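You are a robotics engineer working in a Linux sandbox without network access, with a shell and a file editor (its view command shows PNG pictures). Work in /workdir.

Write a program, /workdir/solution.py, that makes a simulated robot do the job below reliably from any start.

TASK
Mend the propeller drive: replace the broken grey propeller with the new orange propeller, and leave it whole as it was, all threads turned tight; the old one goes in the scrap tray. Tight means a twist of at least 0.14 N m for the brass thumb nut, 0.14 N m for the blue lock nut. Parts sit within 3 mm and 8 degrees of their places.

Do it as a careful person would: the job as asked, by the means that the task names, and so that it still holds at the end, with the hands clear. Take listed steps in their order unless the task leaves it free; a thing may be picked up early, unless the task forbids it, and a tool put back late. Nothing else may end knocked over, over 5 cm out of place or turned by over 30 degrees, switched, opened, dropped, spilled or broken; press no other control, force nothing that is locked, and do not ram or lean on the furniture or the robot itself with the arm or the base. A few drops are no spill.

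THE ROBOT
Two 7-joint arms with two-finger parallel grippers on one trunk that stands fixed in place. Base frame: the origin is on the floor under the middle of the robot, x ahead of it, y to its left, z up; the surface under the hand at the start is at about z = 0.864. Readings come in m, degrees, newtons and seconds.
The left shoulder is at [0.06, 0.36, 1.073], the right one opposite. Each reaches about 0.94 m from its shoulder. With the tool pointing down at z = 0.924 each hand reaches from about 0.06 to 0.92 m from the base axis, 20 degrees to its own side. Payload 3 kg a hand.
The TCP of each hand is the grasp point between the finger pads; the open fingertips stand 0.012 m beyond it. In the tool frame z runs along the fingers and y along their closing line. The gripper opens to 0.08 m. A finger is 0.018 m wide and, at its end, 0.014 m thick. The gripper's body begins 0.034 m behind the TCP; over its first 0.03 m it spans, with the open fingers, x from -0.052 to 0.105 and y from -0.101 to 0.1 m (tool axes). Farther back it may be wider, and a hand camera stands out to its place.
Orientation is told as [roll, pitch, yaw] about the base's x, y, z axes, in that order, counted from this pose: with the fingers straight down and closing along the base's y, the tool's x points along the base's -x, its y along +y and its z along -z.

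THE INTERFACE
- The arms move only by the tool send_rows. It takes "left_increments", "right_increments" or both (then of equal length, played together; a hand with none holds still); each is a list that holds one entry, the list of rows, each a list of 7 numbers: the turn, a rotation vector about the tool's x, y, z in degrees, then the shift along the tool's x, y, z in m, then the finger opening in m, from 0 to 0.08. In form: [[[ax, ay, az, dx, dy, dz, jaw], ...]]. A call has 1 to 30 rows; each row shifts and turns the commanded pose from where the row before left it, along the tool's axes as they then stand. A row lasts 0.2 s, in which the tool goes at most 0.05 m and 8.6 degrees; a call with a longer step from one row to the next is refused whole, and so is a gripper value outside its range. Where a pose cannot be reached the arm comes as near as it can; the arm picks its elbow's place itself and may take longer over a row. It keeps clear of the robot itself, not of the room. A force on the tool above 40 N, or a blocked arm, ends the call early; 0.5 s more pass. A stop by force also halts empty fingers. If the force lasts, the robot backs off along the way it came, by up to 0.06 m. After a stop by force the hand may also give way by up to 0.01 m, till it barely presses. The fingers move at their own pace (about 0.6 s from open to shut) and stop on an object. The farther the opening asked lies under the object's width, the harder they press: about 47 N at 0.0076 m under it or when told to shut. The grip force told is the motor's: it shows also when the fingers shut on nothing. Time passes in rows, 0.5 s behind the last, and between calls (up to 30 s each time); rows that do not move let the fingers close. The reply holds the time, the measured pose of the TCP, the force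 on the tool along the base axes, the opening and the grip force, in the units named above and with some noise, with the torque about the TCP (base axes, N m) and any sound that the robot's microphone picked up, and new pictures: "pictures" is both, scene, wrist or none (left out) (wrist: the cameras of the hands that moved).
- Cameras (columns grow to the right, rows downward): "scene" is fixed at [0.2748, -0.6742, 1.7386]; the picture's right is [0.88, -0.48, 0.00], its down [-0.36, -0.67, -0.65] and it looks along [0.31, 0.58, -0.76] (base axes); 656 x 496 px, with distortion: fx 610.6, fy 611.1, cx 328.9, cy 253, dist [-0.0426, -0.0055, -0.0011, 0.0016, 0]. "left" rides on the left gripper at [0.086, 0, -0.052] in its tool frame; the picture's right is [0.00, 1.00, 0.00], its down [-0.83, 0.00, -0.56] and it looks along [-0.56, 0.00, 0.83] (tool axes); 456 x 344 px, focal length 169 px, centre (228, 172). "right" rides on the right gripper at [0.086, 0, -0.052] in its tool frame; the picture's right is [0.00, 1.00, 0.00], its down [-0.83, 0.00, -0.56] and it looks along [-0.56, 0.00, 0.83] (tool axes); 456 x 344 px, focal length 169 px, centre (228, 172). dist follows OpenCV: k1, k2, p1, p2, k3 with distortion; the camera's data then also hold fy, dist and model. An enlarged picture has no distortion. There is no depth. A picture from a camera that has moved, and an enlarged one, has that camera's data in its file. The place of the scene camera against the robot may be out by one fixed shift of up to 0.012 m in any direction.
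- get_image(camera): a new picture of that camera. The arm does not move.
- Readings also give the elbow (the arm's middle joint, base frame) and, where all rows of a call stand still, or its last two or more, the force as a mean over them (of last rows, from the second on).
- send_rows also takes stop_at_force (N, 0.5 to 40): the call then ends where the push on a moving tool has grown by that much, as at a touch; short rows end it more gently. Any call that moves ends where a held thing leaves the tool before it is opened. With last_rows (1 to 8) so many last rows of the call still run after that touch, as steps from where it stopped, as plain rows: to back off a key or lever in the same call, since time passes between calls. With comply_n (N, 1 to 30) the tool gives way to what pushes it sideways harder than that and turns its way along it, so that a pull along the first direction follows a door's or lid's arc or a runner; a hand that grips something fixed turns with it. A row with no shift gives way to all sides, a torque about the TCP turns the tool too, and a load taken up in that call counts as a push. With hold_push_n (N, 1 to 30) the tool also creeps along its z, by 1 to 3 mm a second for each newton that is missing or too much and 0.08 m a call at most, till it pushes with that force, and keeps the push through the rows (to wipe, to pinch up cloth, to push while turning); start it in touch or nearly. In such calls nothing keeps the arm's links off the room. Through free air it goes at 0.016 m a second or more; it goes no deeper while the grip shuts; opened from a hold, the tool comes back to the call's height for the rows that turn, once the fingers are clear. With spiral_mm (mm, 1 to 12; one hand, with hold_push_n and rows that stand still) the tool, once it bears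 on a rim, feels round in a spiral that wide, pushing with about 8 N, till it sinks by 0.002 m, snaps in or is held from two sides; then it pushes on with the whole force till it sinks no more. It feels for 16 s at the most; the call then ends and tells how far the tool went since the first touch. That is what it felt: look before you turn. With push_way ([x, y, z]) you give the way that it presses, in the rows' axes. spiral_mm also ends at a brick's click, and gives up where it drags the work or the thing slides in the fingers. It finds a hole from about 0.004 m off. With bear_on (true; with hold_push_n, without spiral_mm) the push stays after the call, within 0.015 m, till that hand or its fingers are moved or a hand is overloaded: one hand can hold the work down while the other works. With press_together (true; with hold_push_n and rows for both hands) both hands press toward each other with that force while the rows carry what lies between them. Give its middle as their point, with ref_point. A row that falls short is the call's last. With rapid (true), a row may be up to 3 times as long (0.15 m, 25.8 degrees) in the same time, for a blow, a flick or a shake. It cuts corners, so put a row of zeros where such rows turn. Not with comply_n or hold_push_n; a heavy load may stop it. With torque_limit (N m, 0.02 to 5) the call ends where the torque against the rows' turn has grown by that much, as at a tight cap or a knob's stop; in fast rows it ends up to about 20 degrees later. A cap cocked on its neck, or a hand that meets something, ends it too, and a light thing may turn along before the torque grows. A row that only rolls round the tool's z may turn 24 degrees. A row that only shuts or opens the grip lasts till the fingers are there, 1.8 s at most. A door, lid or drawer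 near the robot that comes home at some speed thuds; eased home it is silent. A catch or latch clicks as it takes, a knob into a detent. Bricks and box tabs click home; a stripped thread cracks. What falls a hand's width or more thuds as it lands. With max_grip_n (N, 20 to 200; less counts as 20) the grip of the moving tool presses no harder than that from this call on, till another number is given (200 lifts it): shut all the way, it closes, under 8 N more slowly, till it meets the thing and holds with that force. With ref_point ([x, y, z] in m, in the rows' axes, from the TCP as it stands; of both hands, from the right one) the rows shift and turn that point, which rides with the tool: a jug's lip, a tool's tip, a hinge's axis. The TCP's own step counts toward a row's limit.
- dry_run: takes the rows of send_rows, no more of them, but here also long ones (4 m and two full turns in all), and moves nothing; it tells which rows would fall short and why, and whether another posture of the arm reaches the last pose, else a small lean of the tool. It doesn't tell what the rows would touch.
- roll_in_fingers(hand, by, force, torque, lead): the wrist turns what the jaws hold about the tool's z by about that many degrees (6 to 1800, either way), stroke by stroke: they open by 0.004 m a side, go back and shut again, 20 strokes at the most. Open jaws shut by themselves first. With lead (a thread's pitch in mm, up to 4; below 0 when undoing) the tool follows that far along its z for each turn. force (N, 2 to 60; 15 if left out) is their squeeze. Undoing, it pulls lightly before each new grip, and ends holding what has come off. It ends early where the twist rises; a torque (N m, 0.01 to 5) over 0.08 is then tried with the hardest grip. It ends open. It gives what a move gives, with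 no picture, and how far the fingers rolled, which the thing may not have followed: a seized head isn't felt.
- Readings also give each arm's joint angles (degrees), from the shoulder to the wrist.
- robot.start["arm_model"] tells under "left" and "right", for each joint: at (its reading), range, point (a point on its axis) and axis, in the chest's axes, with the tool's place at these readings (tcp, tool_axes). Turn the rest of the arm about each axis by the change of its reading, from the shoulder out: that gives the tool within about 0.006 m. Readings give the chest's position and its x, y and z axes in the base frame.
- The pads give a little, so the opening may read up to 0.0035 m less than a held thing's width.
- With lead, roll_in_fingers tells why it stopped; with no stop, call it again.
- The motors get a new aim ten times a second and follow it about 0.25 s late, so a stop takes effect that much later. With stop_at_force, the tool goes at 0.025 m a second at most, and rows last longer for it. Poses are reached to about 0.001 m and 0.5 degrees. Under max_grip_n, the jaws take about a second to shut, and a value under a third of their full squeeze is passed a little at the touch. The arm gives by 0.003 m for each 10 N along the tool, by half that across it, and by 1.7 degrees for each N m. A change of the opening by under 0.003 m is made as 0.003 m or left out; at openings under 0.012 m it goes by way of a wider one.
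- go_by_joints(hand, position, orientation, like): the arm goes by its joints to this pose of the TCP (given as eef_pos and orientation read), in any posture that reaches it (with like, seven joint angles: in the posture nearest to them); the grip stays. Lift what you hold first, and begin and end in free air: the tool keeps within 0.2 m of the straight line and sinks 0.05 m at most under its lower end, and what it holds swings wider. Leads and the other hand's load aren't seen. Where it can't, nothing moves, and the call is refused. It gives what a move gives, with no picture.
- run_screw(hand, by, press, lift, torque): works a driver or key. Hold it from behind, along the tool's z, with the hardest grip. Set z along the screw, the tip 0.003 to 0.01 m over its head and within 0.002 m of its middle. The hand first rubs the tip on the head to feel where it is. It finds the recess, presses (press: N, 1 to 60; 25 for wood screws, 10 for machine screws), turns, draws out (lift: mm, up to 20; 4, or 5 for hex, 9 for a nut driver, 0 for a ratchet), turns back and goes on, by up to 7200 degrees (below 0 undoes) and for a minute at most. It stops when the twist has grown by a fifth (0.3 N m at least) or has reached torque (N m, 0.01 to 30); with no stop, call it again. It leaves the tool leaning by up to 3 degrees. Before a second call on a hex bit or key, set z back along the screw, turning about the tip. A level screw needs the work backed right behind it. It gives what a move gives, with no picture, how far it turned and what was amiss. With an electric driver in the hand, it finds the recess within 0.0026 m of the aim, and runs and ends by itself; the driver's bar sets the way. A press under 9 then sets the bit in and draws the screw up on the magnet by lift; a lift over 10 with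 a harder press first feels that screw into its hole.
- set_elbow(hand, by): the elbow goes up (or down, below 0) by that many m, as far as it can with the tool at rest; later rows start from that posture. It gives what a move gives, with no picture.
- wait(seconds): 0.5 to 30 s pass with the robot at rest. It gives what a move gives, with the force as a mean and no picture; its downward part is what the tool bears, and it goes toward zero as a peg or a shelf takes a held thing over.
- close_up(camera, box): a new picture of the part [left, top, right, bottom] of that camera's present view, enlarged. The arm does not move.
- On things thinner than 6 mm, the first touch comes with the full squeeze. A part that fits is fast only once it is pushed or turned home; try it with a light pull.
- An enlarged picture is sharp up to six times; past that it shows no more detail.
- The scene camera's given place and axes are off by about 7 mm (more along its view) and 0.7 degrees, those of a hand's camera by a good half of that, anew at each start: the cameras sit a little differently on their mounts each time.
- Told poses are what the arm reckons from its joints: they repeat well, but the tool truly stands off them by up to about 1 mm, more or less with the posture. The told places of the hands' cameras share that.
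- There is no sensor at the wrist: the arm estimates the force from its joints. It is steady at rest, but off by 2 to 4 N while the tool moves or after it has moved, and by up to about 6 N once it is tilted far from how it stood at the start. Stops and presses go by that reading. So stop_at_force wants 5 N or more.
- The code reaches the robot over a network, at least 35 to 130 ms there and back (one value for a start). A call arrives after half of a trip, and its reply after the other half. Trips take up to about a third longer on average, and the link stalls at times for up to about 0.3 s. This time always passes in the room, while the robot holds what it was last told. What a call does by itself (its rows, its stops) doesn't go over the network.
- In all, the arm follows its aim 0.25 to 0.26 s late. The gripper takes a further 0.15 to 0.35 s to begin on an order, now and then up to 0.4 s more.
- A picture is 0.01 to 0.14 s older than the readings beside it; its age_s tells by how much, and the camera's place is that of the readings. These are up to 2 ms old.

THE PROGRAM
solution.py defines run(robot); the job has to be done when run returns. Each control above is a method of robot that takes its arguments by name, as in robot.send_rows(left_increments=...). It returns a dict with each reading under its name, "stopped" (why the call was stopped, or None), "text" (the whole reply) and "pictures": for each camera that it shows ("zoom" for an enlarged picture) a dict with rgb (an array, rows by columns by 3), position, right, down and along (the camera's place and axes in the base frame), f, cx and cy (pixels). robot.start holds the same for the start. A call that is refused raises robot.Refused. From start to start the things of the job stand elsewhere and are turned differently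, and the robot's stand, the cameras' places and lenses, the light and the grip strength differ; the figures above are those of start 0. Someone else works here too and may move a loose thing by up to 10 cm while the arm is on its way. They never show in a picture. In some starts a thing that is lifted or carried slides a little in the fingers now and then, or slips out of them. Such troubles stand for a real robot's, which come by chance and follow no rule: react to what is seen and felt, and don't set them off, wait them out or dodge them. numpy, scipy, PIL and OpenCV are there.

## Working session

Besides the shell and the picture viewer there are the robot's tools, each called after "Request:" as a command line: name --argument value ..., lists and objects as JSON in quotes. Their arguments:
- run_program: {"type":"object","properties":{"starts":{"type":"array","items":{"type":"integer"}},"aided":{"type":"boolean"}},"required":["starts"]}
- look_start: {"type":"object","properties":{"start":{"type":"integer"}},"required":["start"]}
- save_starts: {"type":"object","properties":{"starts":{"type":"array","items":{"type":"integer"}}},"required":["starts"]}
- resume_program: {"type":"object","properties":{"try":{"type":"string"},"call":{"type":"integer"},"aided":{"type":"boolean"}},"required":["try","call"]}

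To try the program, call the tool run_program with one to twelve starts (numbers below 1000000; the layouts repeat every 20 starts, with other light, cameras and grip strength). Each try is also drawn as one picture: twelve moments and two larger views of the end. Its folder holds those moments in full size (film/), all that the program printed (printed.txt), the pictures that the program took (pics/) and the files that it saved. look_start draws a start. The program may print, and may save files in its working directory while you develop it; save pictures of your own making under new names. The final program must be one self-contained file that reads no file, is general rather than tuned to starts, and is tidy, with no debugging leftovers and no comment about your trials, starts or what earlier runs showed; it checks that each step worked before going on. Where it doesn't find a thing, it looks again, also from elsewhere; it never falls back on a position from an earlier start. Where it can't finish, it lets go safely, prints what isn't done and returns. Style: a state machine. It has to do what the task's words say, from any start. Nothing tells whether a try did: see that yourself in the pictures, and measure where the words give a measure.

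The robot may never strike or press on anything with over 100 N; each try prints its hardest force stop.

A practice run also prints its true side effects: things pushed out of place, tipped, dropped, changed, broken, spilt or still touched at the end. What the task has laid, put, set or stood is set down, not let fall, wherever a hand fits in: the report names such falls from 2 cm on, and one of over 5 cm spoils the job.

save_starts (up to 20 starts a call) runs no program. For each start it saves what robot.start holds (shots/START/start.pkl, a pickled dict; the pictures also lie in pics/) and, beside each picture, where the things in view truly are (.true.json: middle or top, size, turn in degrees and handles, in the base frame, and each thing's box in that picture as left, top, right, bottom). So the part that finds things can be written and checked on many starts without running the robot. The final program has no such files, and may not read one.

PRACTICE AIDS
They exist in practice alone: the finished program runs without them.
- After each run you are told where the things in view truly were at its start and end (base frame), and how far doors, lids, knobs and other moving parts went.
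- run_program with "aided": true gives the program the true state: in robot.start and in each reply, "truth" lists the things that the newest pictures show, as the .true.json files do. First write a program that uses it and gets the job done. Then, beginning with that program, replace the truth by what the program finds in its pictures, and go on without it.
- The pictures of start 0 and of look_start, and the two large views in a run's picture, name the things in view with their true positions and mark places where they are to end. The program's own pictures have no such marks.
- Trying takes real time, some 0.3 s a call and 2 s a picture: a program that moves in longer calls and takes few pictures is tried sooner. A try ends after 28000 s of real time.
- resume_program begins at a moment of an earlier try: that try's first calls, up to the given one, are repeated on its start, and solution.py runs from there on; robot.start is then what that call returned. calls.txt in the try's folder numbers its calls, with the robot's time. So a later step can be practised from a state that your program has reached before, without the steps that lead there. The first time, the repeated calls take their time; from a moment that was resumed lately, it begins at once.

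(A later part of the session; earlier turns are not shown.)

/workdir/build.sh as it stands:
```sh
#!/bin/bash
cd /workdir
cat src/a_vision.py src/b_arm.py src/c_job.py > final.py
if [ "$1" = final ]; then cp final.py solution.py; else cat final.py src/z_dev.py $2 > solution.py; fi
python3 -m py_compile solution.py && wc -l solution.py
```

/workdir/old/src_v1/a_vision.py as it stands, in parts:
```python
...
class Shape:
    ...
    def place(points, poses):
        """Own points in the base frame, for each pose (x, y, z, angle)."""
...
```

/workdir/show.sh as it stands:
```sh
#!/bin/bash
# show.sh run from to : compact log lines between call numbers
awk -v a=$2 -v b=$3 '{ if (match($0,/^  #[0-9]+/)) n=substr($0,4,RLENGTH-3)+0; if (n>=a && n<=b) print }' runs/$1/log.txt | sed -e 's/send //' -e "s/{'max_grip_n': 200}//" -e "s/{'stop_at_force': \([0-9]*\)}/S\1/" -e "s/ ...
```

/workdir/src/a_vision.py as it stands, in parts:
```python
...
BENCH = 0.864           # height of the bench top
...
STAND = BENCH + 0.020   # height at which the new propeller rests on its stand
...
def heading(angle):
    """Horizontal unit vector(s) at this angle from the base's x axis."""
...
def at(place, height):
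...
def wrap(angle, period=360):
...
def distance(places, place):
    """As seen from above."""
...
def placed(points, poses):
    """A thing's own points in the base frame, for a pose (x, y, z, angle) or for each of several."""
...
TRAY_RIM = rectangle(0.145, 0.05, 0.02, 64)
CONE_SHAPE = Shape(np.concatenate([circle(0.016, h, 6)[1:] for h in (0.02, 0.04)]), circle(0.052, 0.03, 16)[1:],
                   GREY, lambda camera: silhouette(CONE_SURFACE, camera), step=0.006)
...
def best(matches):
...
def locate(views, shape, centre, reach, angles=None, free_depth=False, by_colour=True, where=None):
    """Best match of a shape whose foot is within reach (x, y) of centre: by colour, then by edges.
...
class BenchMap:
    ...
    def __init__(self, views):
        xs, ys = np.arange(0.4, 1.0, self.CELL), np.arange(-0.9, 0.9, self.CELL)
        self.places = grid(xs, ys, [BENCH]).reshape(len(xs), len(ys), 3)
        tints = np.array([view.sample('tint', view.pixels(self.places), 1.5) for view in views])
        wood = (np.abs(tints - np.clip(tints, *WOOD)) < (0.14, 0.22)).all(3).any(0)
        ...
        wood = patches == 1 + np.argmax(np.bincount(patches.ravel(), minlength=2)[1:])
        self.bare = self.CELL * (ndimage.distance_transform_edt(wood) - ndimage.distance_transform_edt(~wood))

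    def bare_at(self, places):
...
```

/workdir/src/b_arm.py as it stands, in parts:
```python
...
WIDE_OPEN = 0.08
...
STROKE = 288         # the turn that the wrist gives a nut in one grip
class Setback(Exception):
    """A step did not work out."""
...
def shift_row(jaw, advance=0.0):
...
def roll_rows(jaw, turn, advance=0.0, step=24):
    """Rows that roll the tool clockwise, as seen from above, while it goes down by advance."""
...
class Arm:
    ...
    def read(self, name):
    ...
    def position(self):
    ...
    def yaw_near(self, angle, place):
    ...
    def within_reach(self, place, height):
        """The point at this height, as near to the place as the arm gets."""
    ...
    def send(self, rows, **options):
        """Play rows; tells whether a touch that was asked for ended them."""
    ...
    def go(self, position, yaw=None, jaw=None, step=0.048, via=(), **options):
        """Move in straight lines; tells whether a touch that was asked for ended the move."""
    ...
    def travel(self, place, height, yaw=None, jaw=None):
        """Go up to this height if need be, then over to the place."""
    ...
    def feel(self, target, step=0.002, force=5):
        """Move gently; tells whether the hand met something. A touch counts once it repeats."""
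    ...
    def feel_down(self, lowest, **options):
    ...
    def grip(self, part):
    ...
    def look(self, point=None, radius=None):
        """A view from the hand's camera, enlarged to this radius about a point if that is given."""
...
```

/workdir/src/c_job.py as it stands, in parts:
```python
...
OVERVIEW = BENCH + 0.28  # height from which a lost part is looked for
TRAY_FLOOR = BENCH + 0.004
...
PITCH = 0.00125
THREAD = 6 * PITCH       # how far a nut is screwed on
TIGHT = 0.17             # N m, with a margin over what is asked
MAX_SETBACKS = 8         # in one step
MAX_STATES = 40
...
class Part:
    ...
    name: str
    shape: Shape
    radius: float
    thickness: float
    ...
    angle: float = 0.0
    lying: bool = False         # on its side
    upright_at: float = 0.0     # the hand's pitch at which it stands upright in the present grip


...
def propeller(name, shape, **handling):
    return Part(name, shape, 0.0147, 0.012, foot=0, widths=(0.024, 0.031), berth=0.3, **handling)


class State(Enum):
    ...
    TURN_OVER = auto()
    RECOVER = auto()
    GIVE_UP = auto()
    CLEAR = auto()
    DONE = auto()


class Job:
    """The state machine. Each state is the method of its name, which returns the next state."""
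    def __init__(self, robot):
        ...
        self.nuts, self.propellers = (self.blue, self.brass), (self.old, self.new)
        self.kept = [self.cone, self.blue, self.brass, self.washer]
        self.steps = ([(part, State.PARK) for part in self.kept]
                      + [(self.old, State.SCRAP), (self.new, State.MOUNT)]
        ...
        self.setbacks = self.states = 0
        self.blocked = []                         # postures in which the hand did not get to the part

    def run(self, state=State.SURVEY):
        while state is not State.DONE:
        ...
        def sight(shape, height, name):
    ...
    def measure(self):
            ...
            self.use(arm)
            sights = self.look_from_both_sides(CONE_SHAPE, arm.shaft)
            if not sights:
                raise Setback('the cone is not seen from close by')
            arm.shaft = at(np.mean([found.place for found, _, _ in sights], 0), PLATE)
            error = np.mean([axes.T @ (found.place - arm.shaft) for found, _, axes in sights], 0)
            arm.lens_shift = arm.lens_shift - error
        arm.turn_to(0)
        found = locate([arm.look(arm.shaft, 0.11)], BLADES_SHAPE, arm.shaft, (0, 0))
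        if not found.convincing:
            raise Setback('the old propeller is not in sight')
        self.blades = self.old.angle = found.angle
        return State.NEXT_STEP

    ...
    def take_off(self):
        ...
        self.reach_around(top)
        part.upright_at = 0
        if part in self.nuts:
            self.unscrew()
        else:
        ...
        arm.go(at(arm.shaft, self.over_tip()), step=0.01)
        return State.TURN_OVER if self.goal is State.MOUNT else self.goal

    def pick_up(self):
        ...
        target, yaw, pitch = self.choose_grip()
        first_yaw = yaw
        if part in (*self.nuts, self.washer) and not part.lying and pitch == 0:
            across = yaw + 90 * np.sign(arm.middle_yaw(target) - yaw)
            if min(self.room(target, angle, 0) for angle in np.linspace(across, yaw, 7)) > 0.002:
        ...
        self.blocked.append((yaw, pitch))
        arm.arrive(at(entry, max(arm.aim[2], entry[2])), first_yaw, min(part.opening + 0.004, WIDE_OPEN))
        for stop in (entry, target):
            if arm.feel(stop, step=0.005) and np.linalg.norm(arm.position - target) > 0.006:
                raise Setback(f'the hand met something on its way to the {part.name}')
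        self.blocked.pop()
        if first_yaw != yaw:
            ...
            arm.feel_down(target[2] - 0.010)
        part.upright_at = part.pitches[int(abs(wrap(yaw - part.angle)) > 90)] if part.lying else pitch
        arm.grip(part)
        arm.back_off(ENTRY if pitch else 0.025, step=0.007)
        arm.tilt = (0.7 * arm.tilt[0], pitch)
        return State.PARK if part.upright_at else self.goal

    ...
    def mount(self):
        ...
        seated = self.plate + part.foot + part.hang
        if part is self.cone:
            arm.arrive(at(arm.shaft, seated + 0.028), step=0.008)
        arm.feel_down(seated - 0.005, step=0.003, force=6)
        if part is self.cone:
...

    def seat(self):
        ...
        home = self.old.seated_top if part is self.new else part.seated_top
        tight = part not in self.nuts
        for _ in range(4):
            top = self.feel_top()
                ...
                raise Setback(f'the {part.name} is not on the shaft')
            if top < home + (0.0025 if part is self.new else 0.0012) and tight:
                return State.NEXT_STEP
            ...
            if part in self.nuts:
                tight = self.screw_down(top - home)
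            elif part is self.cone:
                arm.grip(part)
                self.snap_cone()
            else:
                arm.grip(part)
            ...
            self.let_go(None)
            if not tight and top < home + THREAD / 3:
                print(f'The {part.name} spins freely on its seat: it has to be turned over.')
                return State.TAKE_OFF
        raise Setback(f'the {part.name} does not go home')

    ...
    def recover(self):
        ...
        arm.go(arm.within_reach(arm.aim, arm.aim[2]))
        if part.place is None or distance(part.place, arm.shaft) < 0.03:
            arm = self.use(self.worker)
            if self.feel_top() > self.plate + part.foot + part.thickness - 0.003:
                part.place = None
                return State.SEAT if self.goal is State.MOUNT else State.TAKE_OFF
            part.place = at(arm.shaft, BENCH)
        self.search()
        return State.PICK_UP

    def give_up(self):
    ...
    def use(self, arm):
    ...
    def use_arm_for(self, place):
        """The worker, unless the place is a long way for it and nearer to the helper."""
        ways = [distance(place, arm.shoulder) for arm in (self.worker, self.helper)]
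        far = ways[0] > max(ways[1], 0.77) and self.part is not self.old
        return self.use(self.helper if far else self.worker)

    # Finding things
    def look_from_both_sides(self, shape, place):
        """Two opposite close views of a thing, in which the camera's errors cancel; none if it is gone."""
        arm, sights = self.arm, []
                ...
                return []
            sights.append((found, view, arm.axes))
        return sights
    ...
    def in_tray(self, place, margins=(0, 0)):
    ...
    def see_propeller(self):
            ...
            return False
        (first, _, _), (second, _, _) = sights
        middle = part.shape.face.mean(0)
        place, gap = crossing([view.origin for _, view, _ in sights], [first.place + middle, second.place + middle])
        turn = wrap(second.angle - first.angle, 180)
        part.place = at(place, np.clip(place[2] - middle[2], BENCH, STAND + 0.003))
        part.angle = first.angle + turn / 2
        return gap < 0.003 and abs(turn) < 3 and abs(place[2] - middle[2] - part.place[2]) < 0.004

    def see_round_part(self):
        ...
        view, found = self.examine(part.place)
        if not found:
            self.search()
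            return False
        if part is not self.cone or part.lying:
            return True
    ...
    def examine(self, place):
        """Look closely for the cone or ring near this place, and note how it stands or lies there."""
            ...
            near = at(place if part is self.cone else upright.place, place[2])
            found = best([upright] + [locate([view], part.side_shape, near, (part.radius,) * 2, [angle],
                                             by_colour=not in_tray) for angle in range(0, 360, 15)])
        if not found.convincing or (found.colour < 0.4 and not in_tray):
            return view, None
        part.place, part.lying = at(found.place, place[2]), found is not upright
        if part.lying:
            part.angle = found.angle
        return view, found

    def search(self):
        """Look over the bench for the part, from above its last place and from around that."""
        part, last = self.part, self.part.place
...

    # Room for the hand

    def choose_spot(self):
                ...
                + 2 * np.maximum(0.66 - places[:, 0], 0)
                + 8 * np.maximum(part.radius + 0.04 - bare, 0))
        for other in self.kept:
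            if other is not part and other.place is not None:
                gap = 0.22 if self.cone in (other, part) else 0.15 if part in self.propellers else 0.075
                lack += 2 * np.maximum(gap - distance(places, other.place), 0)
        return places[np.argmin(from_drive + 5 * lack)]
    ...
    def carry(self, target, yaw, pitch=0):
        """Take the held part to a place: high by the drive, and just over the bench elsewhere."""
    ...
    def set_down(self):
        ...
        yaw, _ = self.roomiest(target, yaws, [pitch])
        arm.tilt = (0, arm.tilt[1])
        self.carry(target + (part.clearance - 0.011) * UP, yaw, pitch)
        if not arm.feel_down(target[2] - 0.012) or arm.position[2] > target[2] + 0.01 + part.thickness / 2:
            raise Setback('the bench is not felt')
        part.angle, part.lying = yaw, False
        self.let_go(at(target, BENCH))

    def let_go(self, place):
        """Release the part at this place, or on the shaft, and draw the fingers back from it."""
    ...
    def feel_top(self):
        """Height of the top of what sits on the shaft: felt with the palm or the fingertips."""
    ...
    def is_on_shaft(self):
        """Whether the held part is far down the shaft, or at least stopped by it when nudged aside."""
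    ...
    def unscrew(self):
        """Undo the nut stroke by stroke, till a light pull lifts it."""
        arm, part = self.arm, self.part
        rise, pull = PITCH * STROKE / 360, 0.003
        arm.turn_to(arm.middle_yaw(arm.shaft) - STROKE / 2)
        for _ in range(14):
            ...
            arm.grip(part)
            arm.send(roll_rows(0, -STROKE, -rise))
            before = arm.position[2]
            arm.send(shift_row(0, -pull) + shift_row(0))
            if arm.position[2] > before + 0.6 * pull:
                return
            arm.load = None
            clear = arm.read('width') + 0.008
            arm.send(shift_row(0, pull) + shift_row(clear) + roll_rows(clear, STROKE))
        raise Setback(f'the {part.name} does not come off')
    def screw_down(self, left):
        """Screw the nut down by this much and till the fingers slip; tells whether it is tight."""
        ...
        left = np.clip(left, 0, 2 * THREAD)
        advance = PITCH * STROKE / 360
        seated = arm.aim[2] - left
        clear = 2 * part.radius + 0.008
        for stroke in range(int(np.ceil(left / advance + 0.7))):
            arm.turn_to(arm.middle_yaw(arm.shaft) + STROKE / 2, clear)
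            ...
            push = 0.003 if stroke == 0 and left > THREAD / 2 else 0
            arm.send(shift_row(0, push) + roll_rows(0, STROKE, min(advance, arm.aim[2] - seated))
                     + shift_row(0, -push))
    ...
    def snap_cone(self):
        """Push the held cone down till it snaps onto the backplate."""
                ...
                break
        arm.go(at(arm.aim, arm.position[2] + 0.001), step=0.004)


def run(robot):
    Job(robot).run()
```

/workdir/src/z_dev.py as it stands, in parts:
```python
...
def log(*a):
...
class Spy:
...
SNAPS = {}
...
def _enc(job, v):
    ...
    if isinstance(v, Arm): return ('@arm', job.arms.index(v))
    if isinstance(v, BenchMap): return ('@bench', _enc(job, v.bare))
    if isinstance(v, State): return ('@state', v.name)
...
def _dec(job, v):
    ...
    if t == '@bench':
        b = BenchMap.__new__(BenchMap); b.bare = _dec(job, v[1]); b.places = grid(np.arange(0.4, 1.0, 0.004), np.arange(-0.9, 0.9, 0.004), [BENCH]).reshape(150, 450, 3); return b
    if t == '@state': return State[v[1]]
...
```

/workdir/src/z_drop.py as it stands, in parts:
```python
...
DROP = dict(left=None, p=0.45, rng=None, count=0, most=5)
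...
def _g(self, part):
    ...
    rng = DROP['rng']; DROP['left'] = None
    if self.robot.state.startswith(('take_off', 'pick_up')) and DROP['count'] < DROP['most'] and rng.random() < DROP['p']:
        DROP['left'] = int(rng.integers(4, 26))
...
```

View /workdir/start0/pics/000_scene.png

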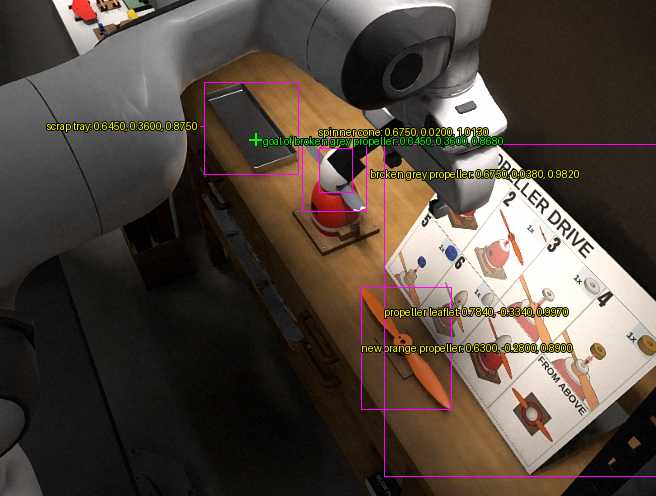

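```bash
cd /workdir && mkdir -p old/src_v3 && cp src/* old/src_v3/ && python3 - <<'E'
import re
def sub(path, pairs):
    s=open(path).read()
    for a,b in pairs:
        assert s.count(a)==1,(s.count(a),a)
        s=s.replace(a,b)
    open(path,'w').write(s)

sub('src/a_vision.py',[
("""        self.bare = self.CELL * (""","""        self.ends = ys[wood.any(0)][[0, -1]]
        self.bare = self.CELL * ("""),
])

sub('src/c_job.py',[
("""    lying: bool = False         # on its side
""","""    lying: bool = False         # on its side, or askew
    loose: bool = False         # has yet to be screwed tight or snapped home
"""),
("widths=(0.024, 0.031), berth=0.3","widths=(0.008, 0.034), berth=0.3"),
("""    RECOVER = auto()
""","""    RECOVER = auto()
    SEARCH = auto()
"""),
("""        self.blocked = []                         # postures in which the hand did not get to the part
""","""        self.blocked = []                         # postures in which the hand did not get to the part
        self.bad_spots = []                       # places at which a part could not be set down
"""),
("""            sights = self.look_from_both_sides(CONE_SHAPE, arm.shaft)
            if not sights:
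""","""            sights = self.look_from_both_sides(CONE_SHAPE, arm.shaft)
            if not all(found.convincing for found, _, _ in sights):
"""),
("""        part.upright_at = 0
        if part in self.nuts:
            self.unscrew()""","""        part.upright_at, part.lying, part.loose = 0, False, part in (self.cone, *self.nuts)
        if part in self.nuts:
            self.unscrew()"""),
("""        return State.TURN_OVER if self.goal is State.MOUNT else self.goal
""","""        if self.goal is State.MOUNT:
            return State.TURN_OVER if part in self.nuts else State.PARK
        return self.goal
"""),
("""        first_yaw = yaw
        if part in (*self.nuts, self.washer) and not part.lying and pitch == 0:
""","""        first_yaw, askew = yaw, part.lying and part in self.propellers
        if part in self.rings and not part.lying and pitch == 0:
"""),
("""        self.kept = [self.cone, self.blue, self.brass, self.washer]
""","""        self.rings = [self.blue, self.brass, self.washer]
        self.kept = [self.cone, *self.rings]
"""),
("""first_yaw, min(part.opening + 0.004, WIDE_OPEN))
        for stop in (entry, target):
            if arm.feel(stop, step=0.005) and np.linalg.norm(arm.position - target) > 0.006:
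""","""first_yaw,
                   min(part.opening + (0.016 if askew else 0.004), WIDE_OPEN))
        for stop in (entry, target):
            if arm.feel(stop, step=0.005) and np.linalg.norm(arm.position - target) > 0.006 * (1 + askew):
"""),
("""        part.upright_at = part.pitches[int(abs(wrap(yaw - part.angle)) > 90)] if part.lying else pitch
        arm.grip(part)
""","""        part.upright_at = pitch
        if part.lying and not askew:
            part.upright_at = part.pitches[int(abs(wrap(yaw - part.angle)) > 90)]
        arm.grip(part)
        part.lying |= part in self.propellers and arm.read('width') < 2 * part.radius - 0.005
"""),
("return State.PARK if part.upright_at else self.goal","return State.PARK if part.upright_at or part.lying else self.goal"),
("""        if part is self.cone:
            self.snap_cone()
        elif not self.is_on_shaft():""","""        if part is self.cone:
            part.loose = not self.snap_cone()
        elif not self.is_on_shaft():"""),
("""        tight = part not in self.nuts
        for _ in range(4):""","""        for _ in range(4):"""),
("else 0.0012) and tight:","else 0.0012) and not part.loose:"),
("""                tight = self.screw_down(top - home)
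            elif part is self.cone:
                arm.grip(part)
                self.snap_cone()
""","""                part.loose = not self.screw_down(top - home)
            elif part is self.cone:
                arm.grip(part)
                part.loose = not self.snap_cone()
"""),
("""            if not tight and top < home + THREAD / 3:
                print(f'The {part.name} spins freely on its seat: it has to be turned over.')
                return State.TAKE_OFF
""","""            if part.loose and (part is self.cone or top < home + THREAD / 3):
                print(f'The {part.name} does not take hold: it is taken off to be fitted anew.')
                return State.TAKE_OFF
"""),
("""        if part.place is None or distance(part.place, arm.shaft) < 0.03:
            arm = self.use(self.worker)
            if self.feel_top() > self.plate + part.foot + part.thickness - 0.003:
                part.place = None
                return State.SEAT if self.goal is State.MOUNT else State.TAKE_OFF
            part.place = at(arm.shaft, BENCH)
        self.search()
        return State.PICK_UP
""","""        if part.place is None:
            part.place = at(arm.shaft, BENCH)
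        if distance(part.place, arm.shaft) < 0.12:
            last, part.place = part.place, None
            self.use(self.worker)
            if self.feel_top() > self.plate + part.foot + part.thickness - 0.003:
                return State.SEAT if self.goal is State.MOUNT else State.TAKE_OFF
            part.place = last
        return State.SEARCH

    def search(self):
        \"\"\"Look over the bench for the part, from above its last place and from ever farther off.\"\"\"
        part, last = self.part, self.part.place
        for shift, angle in LOOKOUTS:
            middle = at((0.74, np.clip(last[1] + shift, *self.bench.ends + (0.15, -0.2))), BENCH)
            arm = self.use_arm_for(middle)
            above = arm.within_reach(middle - (0.05, 0, 0), OVERVIEW)
            arm.travel(above, OVERVIEW, arm.yaw_near(angle, above), WIDE_OPEN)
            if self.seen_on_bench(middle) or (distance(middle, self.tray.place) < 0.2 and self.seen_in_tray()):
                out_of_the_way = part in self.rings and not self.in_tray(part.place, margins=(-0.03, -0.03))
                return State.NEXT_STEP if self.goal is State.PARK and out_of_the_way else State.PICK_UP
        print(f'The {part.name} is nowhere in sight.')
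        return State.GIVE_UP
"""),
("""MAX_SETBACKS = 8 ""","""LOOKOUTS = [(0, 0), (0, 180), (0.15, -60), (-0.15, 60), (0.3, 0), (-0.3, 0), (0.15, 120), (-0.15, -120),
            (0.55, 0), (-0.55, 0), (0.4, -100), (-0.4, 100), (0.8, 0), (-0.8, 0)]   # shift along the bench, yaw
MAX_SETBACKS = 8 """),
("""        far = ways[0] > max(ways[1], 0.77) and self.part is not self.old
        return self.use(self.helper if far else self.worker)
""","""        return self.use(self.helper if ways[0] > max(ways[1], 0.77) else self.worker)
"""),
("""in which the camera's errors cancel; none if it is gone.""","""in which the camera's errors cancel."""),
("""            if not found.convincing:
                return []
            sights.append""","""            sights.append"""),
("""        if not sights:
            self.search()
            return False
        (first, _, _), (second, _, _) = sights
""","""        (first, _, _), (second, _, _) = sights
        if not (first.convincing or second.convincing):
            raise Setback(f'the {part.name} is not where it was')
"""),
("""        part.place = at(place, np.clip(place[2] - middle[2], BENCH, STAND + 0.003))
        part.angle = first.angle + turn / 2
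        return gap < 0.003 and abs(turn) < 3 and abs(place[2] - middle[2] - part.place[2]) < 0.004
""","""        if gap > 0.015 or abs(turn) > 20:
            part.place, part.angle = at(best([first, second]).place, part.place[2]), best([first, second]).angle
            return False
        part.place = at(place, np.clip(place[2] - middle[2], BENCH, STAND + 0.003))
        part.angle = first.angle + turn / 2
        doubted = part.lying
        part.lying = not (first.convincing and second.convincing and gap < 0.003 and abs(turn) < 3
                          and abs(place[2] - middle[2] - part.place[2]) < 0.004)
        return doubted or not part.lying
"""),
("""        if not found:
            self.search()
            return False
        if part is not self.cone""","""        if not found:
            raise Setback(f'the {part.name} is not where it was')
        if part is not self.cone"""),
("""            found = best([upright] + [locate([view], part.side_shape, near, (part.radius,) * 2, [angle],
                                             by_colour=not in_tray) for angle in range(0, 360, 15)])
""","""            lying = best(locate([view], part.side_shape, near, (part.radius,) * 2, [angle], by_colour=not in_tray)
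                         for angle in range(0, 360, 15))
            found = best([upright, lying]) if lying.edges > 0.62 else upright
"""),
])
s=open('src/c_job.py').read()
i=s.index('    def search(self):\n        """Look over the bench for the part, from above its last place and from around')
j=s.index('    # Room for the hand')
s=s[:i]+'''    def seen_on_bench(self, middle):
        """Whether one of the best matches on the bare wood around this place is the part."""
        part, tried = self.part, [np.zeros(2)]
        view, margin = self.arm.look(middle, 0.22), -0.03 if part is self.new else 0.006

        def untried(poses):
            fresh = np.all([distance(poses[:, :2], place) > 0.04 for place in tried], 0)
            return fresh & (self.bench.bare_at(poses) > margin)

        for _ in range(3):
            found = locate([view], part.shape, middle, (0.2, 0.2), where=untried)
            if found.colour > 0.3 and self.confirm(found):
                return True
            tried.append(found.place[:2])
        return False

    def seen_in_tray(self):
        """Whether the part is in the tray, where only its edges tell."""
        middle = at(self.tray.place, TRAY_FLOOR)
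        if self.part not in self.propellers:
            return any(self.examine(middle + along * heading(self.tray.angle))[1]
                       for along in (-0.11, -0.055, 0, 0.055, 0.11))
        reach = np.abs(placed(TRAY_RIM, [0, 0, 0, self.tray.angle])).max(0)[:2] - self.part.radius
        return self.confirm(locate([self.arm.look(middle, 0.12)], self.part.shape, middle, reach,
                                   self.tray.angle + np.arange(-24, 25, 3), by_colour=False))

    def confirm(self, found):
        """Whether a match from afar is the part; if so, its place is noted."""
        if self.part not in self.propellers:
            return self.examine(found.place)[1] is not None
        if found.convincing:
            self.part.place, self.part.angle = found[:2]
        return found.convincing

'''+s[j:]
open('src/c_job.py','w').write(s)
sub('src/c_job.py',[
("""                + 8 * np.maximum(part.radius + 0.04 - bare, 0))
""","""                + 8 * np.maximum(part.radius + 0.04 - bare, 0)
                + 8 * np.maximum(self.bench.ends[0] + 0.14 - places[:, 1], 0))
        for spot in self.bad_spots:
            lack += 8 * np.maximum(0.08 - distance(places, spot), 0)
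"""),
("""        if part.lying:
            target = part.place + (part.side""","""        if part.lying and part.side_shape:
            target = part.place + (part.side"""),
("""        arm.tilt = (0, arm.tilt[1])
        self.carry(""","""        arm.tilt = (0, arm.tilt[1])
        self.bad_spots.append(target)
        self.carry("""),
("""        part.angle, part.lying = yaw, False
""","""        self.bad_spots.pop()
        part.angle, part.lying = yaw, False
"""),
("""        \"\"\"Push the held cone down till it snaps onto the backplate.\"\"\"""","""        \"\"\"Push the held cone down till it snaps onto the backplate; tells whether it stands a light pull.\"\"\""""),
("""        arm.go(at(arm.aim, arm.position[2] + 0.001), step=0.004)
""","""        arm.go(at(arm.aim, arm.position[2] + 0.001), step=0.004)
        return not self.comes_off(0.002)

    def comes_off(self, pull):
        \"\"\"Pull the held part up by this much; if it stays where it is, the hand goes back.\"\"\"
        arm, before = self.arm, self.arm.position[2]
        arm.send(shift_row(0, -pull) + shift_row(0))
        if arm.position[2] > before + 0.6 * pull:
            return True
        arm.send(shift_row(0, pull))
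        return False
"""),
])
E
cat > src/z_cone.py <<'E'


# ---- cone practice
def run(robot):
    spy = Spy(robot); job = Job(spy)
    job.steps = [(job.cone, State.PARK), (job.cone, State.MOUNT)]
    try:
        job.steps_saved = None
        _clear = Job.clear
        def probe(self):
            arm = self.arm
            self.feel_top(); arm.grip(self.cone)
            for _ in range(14): arm.send(shift_row(0, -0.0006) + shift_row(0) * 2)
            arm.feel_down(arm.aim[2] - 0.02)
            log('loose test', self.comes_off(0.002))
            arm.feel_down(arm.aim[2] - 0.02)
            log('fast', self.snap_cone())
            self.let_go(None)
            return _clear(self)
        Job.clear = probe
        job.run()
    except Exception: log(traceback.format_exc()); raise
    finally: pickle.dump(SNAPS, open('states.pkl', 'wb'))
E
sed -i "s/if isinstance(v, BenchMap): return ('@bench', _enc(job, v.bare))/if isinstance(v, BenchMap): return ('@bench', _enc(job, v.bare))/; s/b.bare = _dec(job, v\[1\]);/b.bare = _dec(job, v[1]); b.ends = np.arange(-0.9, 0.9, 0.004)[(b.bare > 0).any(0)][[0, -1]];/" src/z_dev.py
./build.sh dev src/z_cone.py
```

```text
1525 solution.py
```

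Request:
run_program --starts '[0,1,5]' --aided true

```text
start 0: the program ran to its end; ended at 141 s after 103 calls; force stops 0; side effects: none; picture: runs/025_start0/film.png
truly, at the start (base frame, m): new orange propeller middle [0.63, -0.28, 0.89], turned -90.0 degrees; spinner cone middle [0.675, 0.02, 1.013], turned -90.0 degrees; broken grey propeller middle [0.675, 0.038, 0.982], turned -90.0 degrees; scrap tray top [0.645, 0.36, 0.868], turned -90.0 degrees; propeller leaflet middle [0.784, -0.334, 0.997], turned -93.0 degrees; scrap tray middle [0.645, 0.36, 0.875], turned -90.0 degrees
truly, at the end (base frame, m): new orange propeller middle [0.63, -0.28, 0.89], turned -90.0 degrees; spinner cone middle [0.675, 0.02, 1.013], turned -90.0 degrees; broken grey propeller middle [0.675, 0.038, 0.982], turned -90.0 degrees; scrap tray top [0.645, 0.36, 0.868], turned -90.0 degrees; scrap tray middle [0.645, 0.36, 0.875], turned -90.0 degrees; propeller leaflet middle [0.784, -0.334, 0.997], turned -93.0 degrees
truly, parts that move: upper right workbench drawer slides from 0 (shut) to 300 (open) mm: 0 at the start, 0 to 0 on the way, 0 at the end; lower right workbench drawer slides from 0 (shut) to 300 (open) mm: 0 at the start, 0 to 0 on the way, 0 at the end; vice jaw slides from 0 (shut) to 80 (open) mm: 0 at the start, 0 to 0 on the way, 0 at the end; upper left workbench drawer slides from 0 (shut) to 300 (open) mm: 0 at the start, 0 to 0 on the way, 0 at the end; lower left workbench drawer slides from 0 (shut) to 300 (open) mm: 0 at the start, 0 to 0 on the way, 0 at the end; vice handle turns from 0 (shut) to 7200 (open) degrees: 0 at the start, 0 to 0 on the way, 0 at the end
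The propeller is replaced.

start 1: the program ran to its end; ended at 147 s after 103 calls; force stops 0; side effects: none; picture: runs/025_start1/film.png
truly, at the start (base frame, m): new orange propeller middle [0.63, -0.28, 0.89], turned -90.0 degrees; spinner cone middle [0.675, 0.02, 1.013], turned -90.0 degrees; broken grey propeller middle [0.675, 0.038, 0.982], turned -90.0 degrees; scrap tray top [0.645, 0.36, 0.868], turned -90.0 degrees
truly, at the end (base frame, m): new orange propeller middle [0.63, -0.28, 0.89], turned -90.0 degrees; spinner cone middle [0.675, 0.02, 1.013], turned -90.0 degrees; broken grey propeller middle [0.675, 0.038, 0.982], turned -90.0 degrees; scrap tray top [0.645, 0.36, 0.868], turned -90.0 degrees; scrap tray middle [0.645, 0.36, 0.875], turned -90.0 degrees; propeller leaflet middle [0.807, -0.302, 0.997], turned -93.0 degrees
truly, parts that move: upper right workbench drawer slides from 0 (shut) to 300 (open) mm: 0 at the start, 0 to 0 on the way, 0 at the end; lower right workbench drawer slides from 0 (shut) to 300 (open) mm: 0 at the start, 0 to 0 on the way, 0 at the end; vice jaw slides from 0 (shut) to 80 (open) mm: 0 at the start, 0 to 0 on the way, 0 at the end; upper left workbench drawer slides from 0 (shut) to 300 (open) mm: 0 at the start, 0 to 0 on the way, 0 at the end; vice handle turns from 0 (shut) to 7200 (open) degrees: 0 at the start, 0 to 0 on the way, 0 at the end; lower left workbench drawer slides from 0 (shut) to 300 (open) mm: 0 at the start, 0 to 0 on the way, 0 at the end
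The propeller is replaced.

start 5: the program ran to its end; ended at 149 s after 108 calls; force stops 0; side effects: none; picture: runs/025_start5/film.png
truly, at the start (base frame, m): new orange propeller middle [0.63, -0.33, 0.89], turned -90.0 degrees; spinner cone middle [0.675, -0.03, 1.013], turned -90.0 degrees; broken grey propeller middle [0.675, -0.011, 0.982], turned -90.0 degrees; scrap tray top [0.645, 0.31, 0.868], turned -90.0 degrees; scrap tray middle [0.645, 0.31, 0.875], turned -90.0 degrees; propeller leaflet middle [0.794, -0.389, 0.997], turned -85.0 degrees
truly, at the end (base frame, m): new orange propeller middle [0.63, -0.33, 0.89], turned -90.0 degrees; spinner cone middle [0.675, -0.03, 1.013], turned -90.0 degrees; broken grey propeller middle [0.675, -0.011, 0.982], turned -90.0 degrees; scrap tray top [0.645, 0.31, 0.868], turned -90.0 degrees; scrap tray middle [0.645, 0.31, 0.875], turned -90.0 degrees; propeller leaflet middle [0.794, -0.389, 0.997], turned -85.0 degrees
truly, parts that move: upper right workbench drawer slides from 0 (shut) to 300 (open) mm: 0 at the start, 0 to 0 on the way, 0 at the end; lower right workbench drawer slides from 0 (shut) to 300 (open) mm: 0 at the start, 0 to 0 on the way, 0 at the end; vice jaw slides from 0 (shut) to 80 (open) mm: 0 at the start, 0 to 0 on the way, 0 at the end; upper left workbench drawer slides from 0 (shut) to 300 (open) mm: 0 at the start, 0 to 0 on the way, 0 at the end; lower left workbench drawer slides from 0 (shut) to 300 (open) mm: 0 at the start, 0 to 0 on the way, 0 at the end; vice handle turns from 0 (shut) to 7200 (open) degrees: 0 at the start, 0 to 0 on the way, 0 at the end
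The propeller is replaced.
```

```bash
cd /workdir && for s in 0 5; do ./show.sh 025_start$s 0 200 170 | awk '/STATE mount spinner/{f=1} f' | grep -v "TRUE cone" | sed -e 's/ o\[[^]]*\]//' -e 's/ J-[0-9]* / /' | tail -n +8 | head -62; done
```

```text
#51 t82 l n1 p[0.6755,0.0195,1.0173] F[-0.8,-1.3,11.3] w0.0540 g47  
#52 t83 l n1 p[0.6754,0.0195,1.0172] F[0.4,-2.0,14.2] w0.0540 g48  
#53 t84 l n1 p[0.6756,0.0194,1.0172] F[-2.2,-0.4,17.8] w0.0540 g47  
#54 t85 l n1 p[0.6749,0.0197,1.0163] F[-2.4,-0.1,19.7] w0.0540 g48  ['heard: snap']
#55 t86 l n3 p[0.6749,0.0197,1.0163] F[1.0,-3.0,-0.6] w0.0540 g47  
#56 t87 l n2 p[0.6749,0.0197,1.0163] F[0.8,-3.2,-6.5] w0.0540 g47  
#57 t88 l n1 p[0.6749,0.0197,1.0163] F[-0.1,-2.6,-3.1] w0.0540 g47  
#58 t89 l n1 p[0.675,0.0197,1.0163] F[1.1,-3.0,1.0] w0.0800 g0  
#59 t90 l n3 p[0.6748,0.02,1.0374] F[0.9,-2.0,-0.6] w0.0800 g0  
STATE seat spinner cone call 59
#60 t91 l n1 p[0.6748,0.0199,1.0373] F[0.9,-2.1,-0.6] w0.0800 g0  
#61 t92 l n1 p[0.6748,0.0199,1.0373] F[1.0,-2.1,-0.5] w0.0800 g0  
#62 t93 l n1 p[0.6747,0.0199,1.0317] F[1.2,-2.0,0.9] w0.0800 g0  
#63 t96 l n12 p[0.6752,0.0198,1.0162] F[-0.3,-0.8,1.0] w0.0800 g0 S5 ['row 11: TOUCH']
#64 t97 l n5 p[0.6752,0.0196,1.0162] F[0.0,-1.0,0.7] w0.0800 g0 S5 ['row 3: TOUCH']
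TOP spinner cone 1.0502 seated 1.0501 shaft [0.6755 0.0196 0.976 ]
STATE next_step spinner cone call 64
#65 t98 l n1 p[0.6753,0.0196,1.0162] F[-0.1,-1.0,0.5] w0.0800 g0  
#66 t98 l n1 p[0.6753,0.0196,1.0162] F[0.0,-1.1,0.5] w0.0800 g0  
#67 t100 l n5 p[0.6754,0.0196,1.0162] F[-0.1,-0.9,0.4] w0.0800 g0 S5 ['row 3: TOUCH']
#68 t101 l n5 p[0.6755,0.0194,1.0162] F[0.2,-1.2,0.5] w0.0800 g0 S5 ['row 4: TOUCH']
TOP spinner cone 1.0502 seated 1.0501 shaft [0.6755 0.0196 0.976 ]
#69 t103 l n1 p[0.6749,0.0198,1.0162] F[0.2,-1.3,0.3] w0.0540 g47  
#70 t104 l n3 p[0.6749,0.0198,1.0162] F[0.2,-1.4,0.3] w0.0540 g47  
#71 t105 l n3 p[0.6749,0.0198,1.0162] F[0.1,-1.5,-2.3] w0.0540 g47  
#72 t106 l n3 p[0.6749,0.0198,1.0162] F[-0.2,-1.5,-5.2] w0.0540 g47  
#73 t107 l n3 p[0.6749,0.0198,1.0162] F[-0.4,-1.4,-5.6] w0.0540 g47  
#74 t108 l n3 p[0.6749,0.0198,1.0163] F[-0.4,-1.5,-8.3] w0.0540 g47  
#75 t110 l n3 p[0.6749,0.0198,1.0163] F[-0.7,-1.3,-8.7] w0.0540 g47  
#76 t111 l n3 p[0.6749,0.0198,1.0163] F[-0.8,-1.5,-11.4] w0.0540 g47  
#77 t112 l n3 p[0.6749,0.0197,1.0163] F[-1.0,-1.6,-14.3] w0.0540 g47  
#78 t113 l n3 p[0.6749,0.0197,1.0163] F[-1.3,-1.4,-14.8] w0.0540 g47  
#79 t114 l n3 p[0.6754,0.0195,1.0169] F[-3.6,0.3,2.5] w0.0540 g47  ['heard: pop']
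#80 t116 l n3 p[0.6752,0.0195,1.0225] F[0.0,-0.7,0.2] w0.0540 g47  
#81 t117 l n3 p[0.6751,0.0195,1.0224] F[0.1,-0.8,0.2] w0.0540 g47  
#82 t118 l n3 p[0.6752,0.0196,1.0237] F[0.0,-1.0,0.0] w0.0540 g47  
#83 t119 l n3 p[0.6751,0.0196,1.0248] F[-0.2,-0.4,-0.2] w0.0540 g47  
#84 t121 l n11 p[0.6754,0.0196,1.0175] F[0.4,-0.5,1.1] w0.0540 g48 S5 ['row 6: TOUCH']
#85 t122 l n7 p[0.6754,0.0197,1.0175] F[0.3,-0.8,0.8] w0.0540 g47 S5 ['row 3: TOUCH']
#86 t123 l n2 p[0.6754,0.0198,1.0196] F[-0.1,-0.1,-0.1] w0.0540 g46  
loose test True
#87 t124 l n11 p[0.6754,0.0197,1.0175] F[0.0,-0.2,0.5] w0.0540 g47 S5 ['row 3: TOUCH']
#88 t126 l n10 p[0.6753,0.0197,1.0175] F[-0.1,-0.3,0.2] w0.0540 g47 S5 ['row 3: TOUCH']
#89 t126 l n1 p[0.6753,0.0196,1.0174] F[-0.4,0.0,3.4] w0.0540 g46  
#90 t127 l n1 p[0.6754,0.0196,1.0174] F[-1.3,0.5,6.8] w0.0540 g47  
#91 t128 l n1 p[0.6754,0.0195,1.0174] F[-2.0,1.1,10.0] w0.0540 g47  
#92 t129 l n1 p[0.6754,0.0194,1.0173] F[-2.8,1.7,13.4] w0.0540 g47  
#93 t130 l n1 p[0.6754,0.0193,1.0172] F[-3.7,2.3,16.6] w0.0540 g46  
#94 t130 l n1 p[0.675,0.0199,1.0162] F[-6.2,4.1,19.3] w0.0540 g47  ['heard: snap']
#95 t132 l n3 p[0.675,0.0199,1.0162] F[0.1,-1.0,-1.8] w0.0540 g47  
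#96 t132 l n2 p[0.675,0.0199,1.0162] F[-0.2,-1.1,-7.4] w0.0540 g47  
#97 t133 l n1 p[0.675,0.0199,1.0162] F[-1.2,-0.5,-3.9] w0.0540 g47  
fast True
#98 t134 l n1 p[0.675,0.0196,1.0174] F[-0.6,-0.4,0.0] w0.0800 g0  
#99 t135 l n2 p[0.6747,0.0198,1.0369] F[-0.9,-0.6,0.1] w0.0800 g0  
STATE clear spinner cone call 99
#100 t137 l n3 p[0.6744,0.0197,1.1011] F[1.6,-1.8,-0.1] w0.0800 g0  
#101 t138 l n4 p[0.6745,0.0201,1.1016] F[1.3,-1.0,0.0] w0.0800 g0 J32  
#102 t140 l n9 p[0.4991,0.3401,1.2226] F[0.8,-2.8,-1.5] w0.0800 g0 J3  
#103 t141 r n1 p[0.4996,-0.3396,1.2238] F[-0.3,1.1,-0.1] w0.0800 g0 J2  
#51 t82 l n1 p[0.6749,-0.0316,1.0177] F[0.4,-1.0,8.9] w0.0540 g42  
#52 t83 l n1 p[0.6749,-0.0316,1.0177] F[-0.2,-0.4,12.1] w0.0540 g42  
#53 t84 l n1 p[0.675,-0.0316,1.0176] F[-1.0,0.1,15.2] w0.0540 g43  
#54 t85 l n1 p[0.6751,-0.0317,1.0175] F[-1.8,0.8,18.8] w0.0540 g42  
#55 t86 l n1 p[0.675,-0.0325,1.0164] F[-2.5,0.3,21.5] w0.0540 g42  ['heard: snap']
#56 t87 l n4 p[0.6751,-0.0325,1.0165] F[0.8,-3.6,-1.7] w0.0540 g41  
#57 t88 l n2 p[0.6751,-0.0325,1.0165] F[1.8,-4.4,-4.9] w0.0540 g42  
#58 t89 l n1 p[0.6751,-0.0325,1.0165] F[1.3,-3.9,-1.7] w0.0540 g42  
#59 t90 l n1 p[0.6751,-0.0325,1.0165] F[-0.5,-0.3,0.3] w0.0800 g0  
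#60 t92 l n3 p[0.6745,-0.0305,1.0368] F[0.1,-0.1,0.6] w0.0800 g0  
STATE seat spinner cone call 60
#61 t92 l n1 p[0.6745,-0.0305,1.0369] F[0.1,-0.1,0.7] w0.0800 g0  
#62 t93 l n1 p[0.6745,-0.0305,1.0369] F[0.1,-0.1,0.7] w0.0800 g0  
#63 t94 l n1 p[0.6744,-0.0308,1.0316] F[1.7,1.2,1.9] w0.0800 g0  
#64 t97 l n12 p[0.6745,-0.0311,1.0162] F[-0.7,1.0,3.1] w0.0800 g0 S5 ['row 10: TOUCH']
#65 t98 l n5 p[0.6746,-0.0311,1.0162] F[0.8,0.1,1.3] w0.0800 g0 S5 ['row 3: TOUCH']
TOP spinner cone 1.0502 seated 1.0501 shaft [ 0.6748 -0.0306  0.976 ]
STATE next_step spinner cone call 65
#66 t99 l n1 p[0.6746,-0.0311,1.0162] F[0.7,0.0,1.1] w0.0800 g0  
#67 t100 l n1 p[0.6746,-0.0312,1.0162] F[0.7,0.0,1.0] w0.0800 g0  
#68 t101 l n5 p[0.6747,-0.0312,1.0162] F[-0.7,0.9,1.1] w0.0800 g0 S5 ['row 4: TOUCH']
#69 t102 l n5 p[0.6744,-0.031,1.0162] F[0.6,0.6,1.0] w0.0800 g0 S5 ['row 3: TOUCH']
TOP spinner cone 1.0502 seated 1.0501 shaft [ 0.6748 -0.0306  0.976 ]
#70 t104 l n1 p[0.675,-0.031,1.0162] F[3.0,-0.9,1.2] w0.0541 g42  
#71 t105 l n3 p[0.675,-0.031,1.0162] F[3.0,-0.9,1.2] w0.0541 g42  
#72 t106 l n3 p[0.675,-0.031,1.0162] F[3.4,-1.2,-0.4] w0.0541 g42  
#73 t108 l n3 p[0.675,-0.031,1.0162] F[3.6,-1.4,-2.0] w0.0541 g42  
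#74 t109 l n3 p[0.675,-0.031,1.0162] F[3.7,-1.4,-2.0] w0.0541 g42  
#75 t110 l n3 p[0.675,-0.031,1.0162] F[4.0,-1.6,-3.6] w0.0541 g42  
#76 t111 l n3 p[0.675,-0.031,1.0162] F[4.0,-1.6,-3.5] w0.0541 g42  
#77 t112 l n3 p[0.675,-0.031,1.0162] F[4.3,-2.0,-5.1] w0.0541 g42  
#78 t114 l n3 p[0.675,-0.031,1.0163] F[4.6,-2.1,-6.7] w0.0541 g42  
#79 t115 l n3 p[0.675,-0.031,1.0163] F[4.5,-2.1,-6.7] w0.0541 g42  
#80 t116 l n3 p[0.675,-0.031,1.0163] F[4.9,-2.4,-8.4] w0.0541 g42  
#81 t117 l n3 p[0.675,-0.031,1.0163] F[4.8,-2.5,-8.5] w0.0541 g42  
#82 t119 l n3 p[0.675,-0.031,1.0163] F[5.2,-2.7,-10.0] w0.0541 g42  
#83 t120 l n3 p[0.675,-0.031,1.0163] F[5.6,-3.1,-11.5] w0.0541 g42  
#84 t121 l n3 p[0.675,-0.031,1.0163] F[5.6,-3.1,-11.5] w0.0541 g42  
#85 t123 l n11 p[0.675,-0.031,1.0163] F[0.1,1.1,1.4] w0.0541 g42 S5 ['row 5: TOUCH']
#86 t124 l n6 p[0.675,-0.031,1.0163] F[0.1,1.2,1.9] w0.0541 g42 S5 ['row 2: TOUCH']
#87 t125 l n2 p[0.675,-0.0309,1.0163] F[3.7,-1.5,-1.8] w0.0541 g42  
#88 t126 l n1 p[0.675,-0.0309,1.0163] F[3.5,-1.1,1.8] w0.0541 g42  
loose test False
#89 t127 l n11 p[0.675,-0.031,1.0163] F[1.1,1.4,1.9] w0.0541 g42 S5 ['row 4: TOUCH']
#90 t128 l n11 p[0.675,-0.031,1.0163] F[0.8,1.9,2.0] w0.0541 g41 S5 ['row 2: TOUCH']
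#91 t129 l n1 p[0.675,-0.0309,1.0163] F[3.0,0.4,4.6] w0.0541 g42  
#92 t130 l n1 p[0.675,-0.0309,1.0163] F[2.8,0.7,7.7] w0.0540 g42  
#93 t131 l n1 p[0.675,-0.0309,1.0163] F[2.9,0.6,10.4] w0.0540 g42  
#94 t132 l n1 p[0.675,-0.0309,1.0163] F[2.2,1.1,13.8] w0.0540 g42  
#95 t132 l n1 p[0.675,-0.0309,1.0163] F[-0.1,3.2,18.3] w0.0540 g42  
#96 t133 l n1 p[0.675,-0.0309,1.0163] F[1.2,2.7,20.1] w0.0540 g42  
#97 t134 l n1 p[0.675,-0.0309,1.0163] F[-0.9,3.5,23.8] w0.0540 g42  
#98 t135 l n1 p[0.675,-0.0309,1.0162] F[-1.8,4.0,26.8] w0.0540 g42  
#99 t136 l n1 p[0.675,-0.0309,1.0162] F[-1.6,4.3,29.5] w0.0540 g42  
#100 t137 l n5 p[0.675,-0.0309,1.0163] F[3.5,-0.4,-0.6] w0.0541 g42  
#101 t138 l n2 p[0.675,-0.0309,1.0163] F[4.1,-0.9,-3.8] w0.0541 g42  
#102 t139 l n1 p[0.675,-0.0309,1.0163] F[3.6,-0.3,-0.5] w0.0541 g41  
fast True
#103 t141 l n1 p[0.675,-0.031,1.0162] F[0.5,1.8,1.4] w0.0800 g0  
#104 t142 l n3 p[0.6745,-0.0306,1.0373] F[0.4,-0.4,0.0] w0.0800 g0  
STATE clear spinner cone call 104
#105 t143 l n3 p[0.6743,-0.0304,1.1002] F[2.9,1.8,0.8] w0.0800 g0  
```

```bash
cd /workdir && python3 - <<'E'
def sub(path, pairs):
    s=open(path).read()
    for a,b in pairs:
        assert s.count(a)==1,(s.count(a),a)
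        s=s.replace(a,b)
    open(path,'w').write(s)
sub('src/c_job.py',[
("""        rise, pull = PITCH * STROKE / 360, 0.003
""",""),
("""            arm.send(roll_rows(0, -STROKE, -rise))
            before = arm.position[2]
            arm.send(shift_row(0, -pull) + shift_row(0))
            if arm.position[2] > before + 0.6 * pull:
                return
""","""            arm.send(roll_rows(0, -STROKE, -ADVANCE))
            if self.comes_off(0.003):
                return
"""),
("arm.send(shift_row(0, pull) + shift_row(clear) + roll_rows(clear, STROKE))","arm.send(shift_row(clear) + roll_rows(clear, STROKE))"),
("""        advance = PITCH * STROKE / 360
""",""),
("np.ceil(left / advance + 0.7)","np.ceil(left / ADVANCE + 0.7)"),
("min(advance, arm.aim[2] - seated)","min(ADVANCE, arm.aim[2] - seated)"),
("""THREAD = 6 * PITCH """,'''ADVANCE = PITCH * STROKE / 360
THREAD = 6 * PITCH '''),
])
sub('src/z_drop.py',[("rng.random() < DROP['p']:","rng.random() < DROP.get(part.name.split()[0], DROP['p']):")])
E
cat src/z_drop.py > src/z_cone.py; cat >> src/z_cone.py <<'E'
DROP.update(p=0.7, most=3)
def run(robot):
    spy = Spy(robot); job = Job(spy)
    job.steps = [(job.cone, State.PARK), (job.cone, State.MOUNT)] * 2
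    try: job.run()
    except Exception: log(traceback.format_exc()); raise
    finally: pickle.dump(SNAPS, open('states.pkl', 'wb'))
E
./build.sh dev src/z_cone.py
```

```text
1531 solution.py
```

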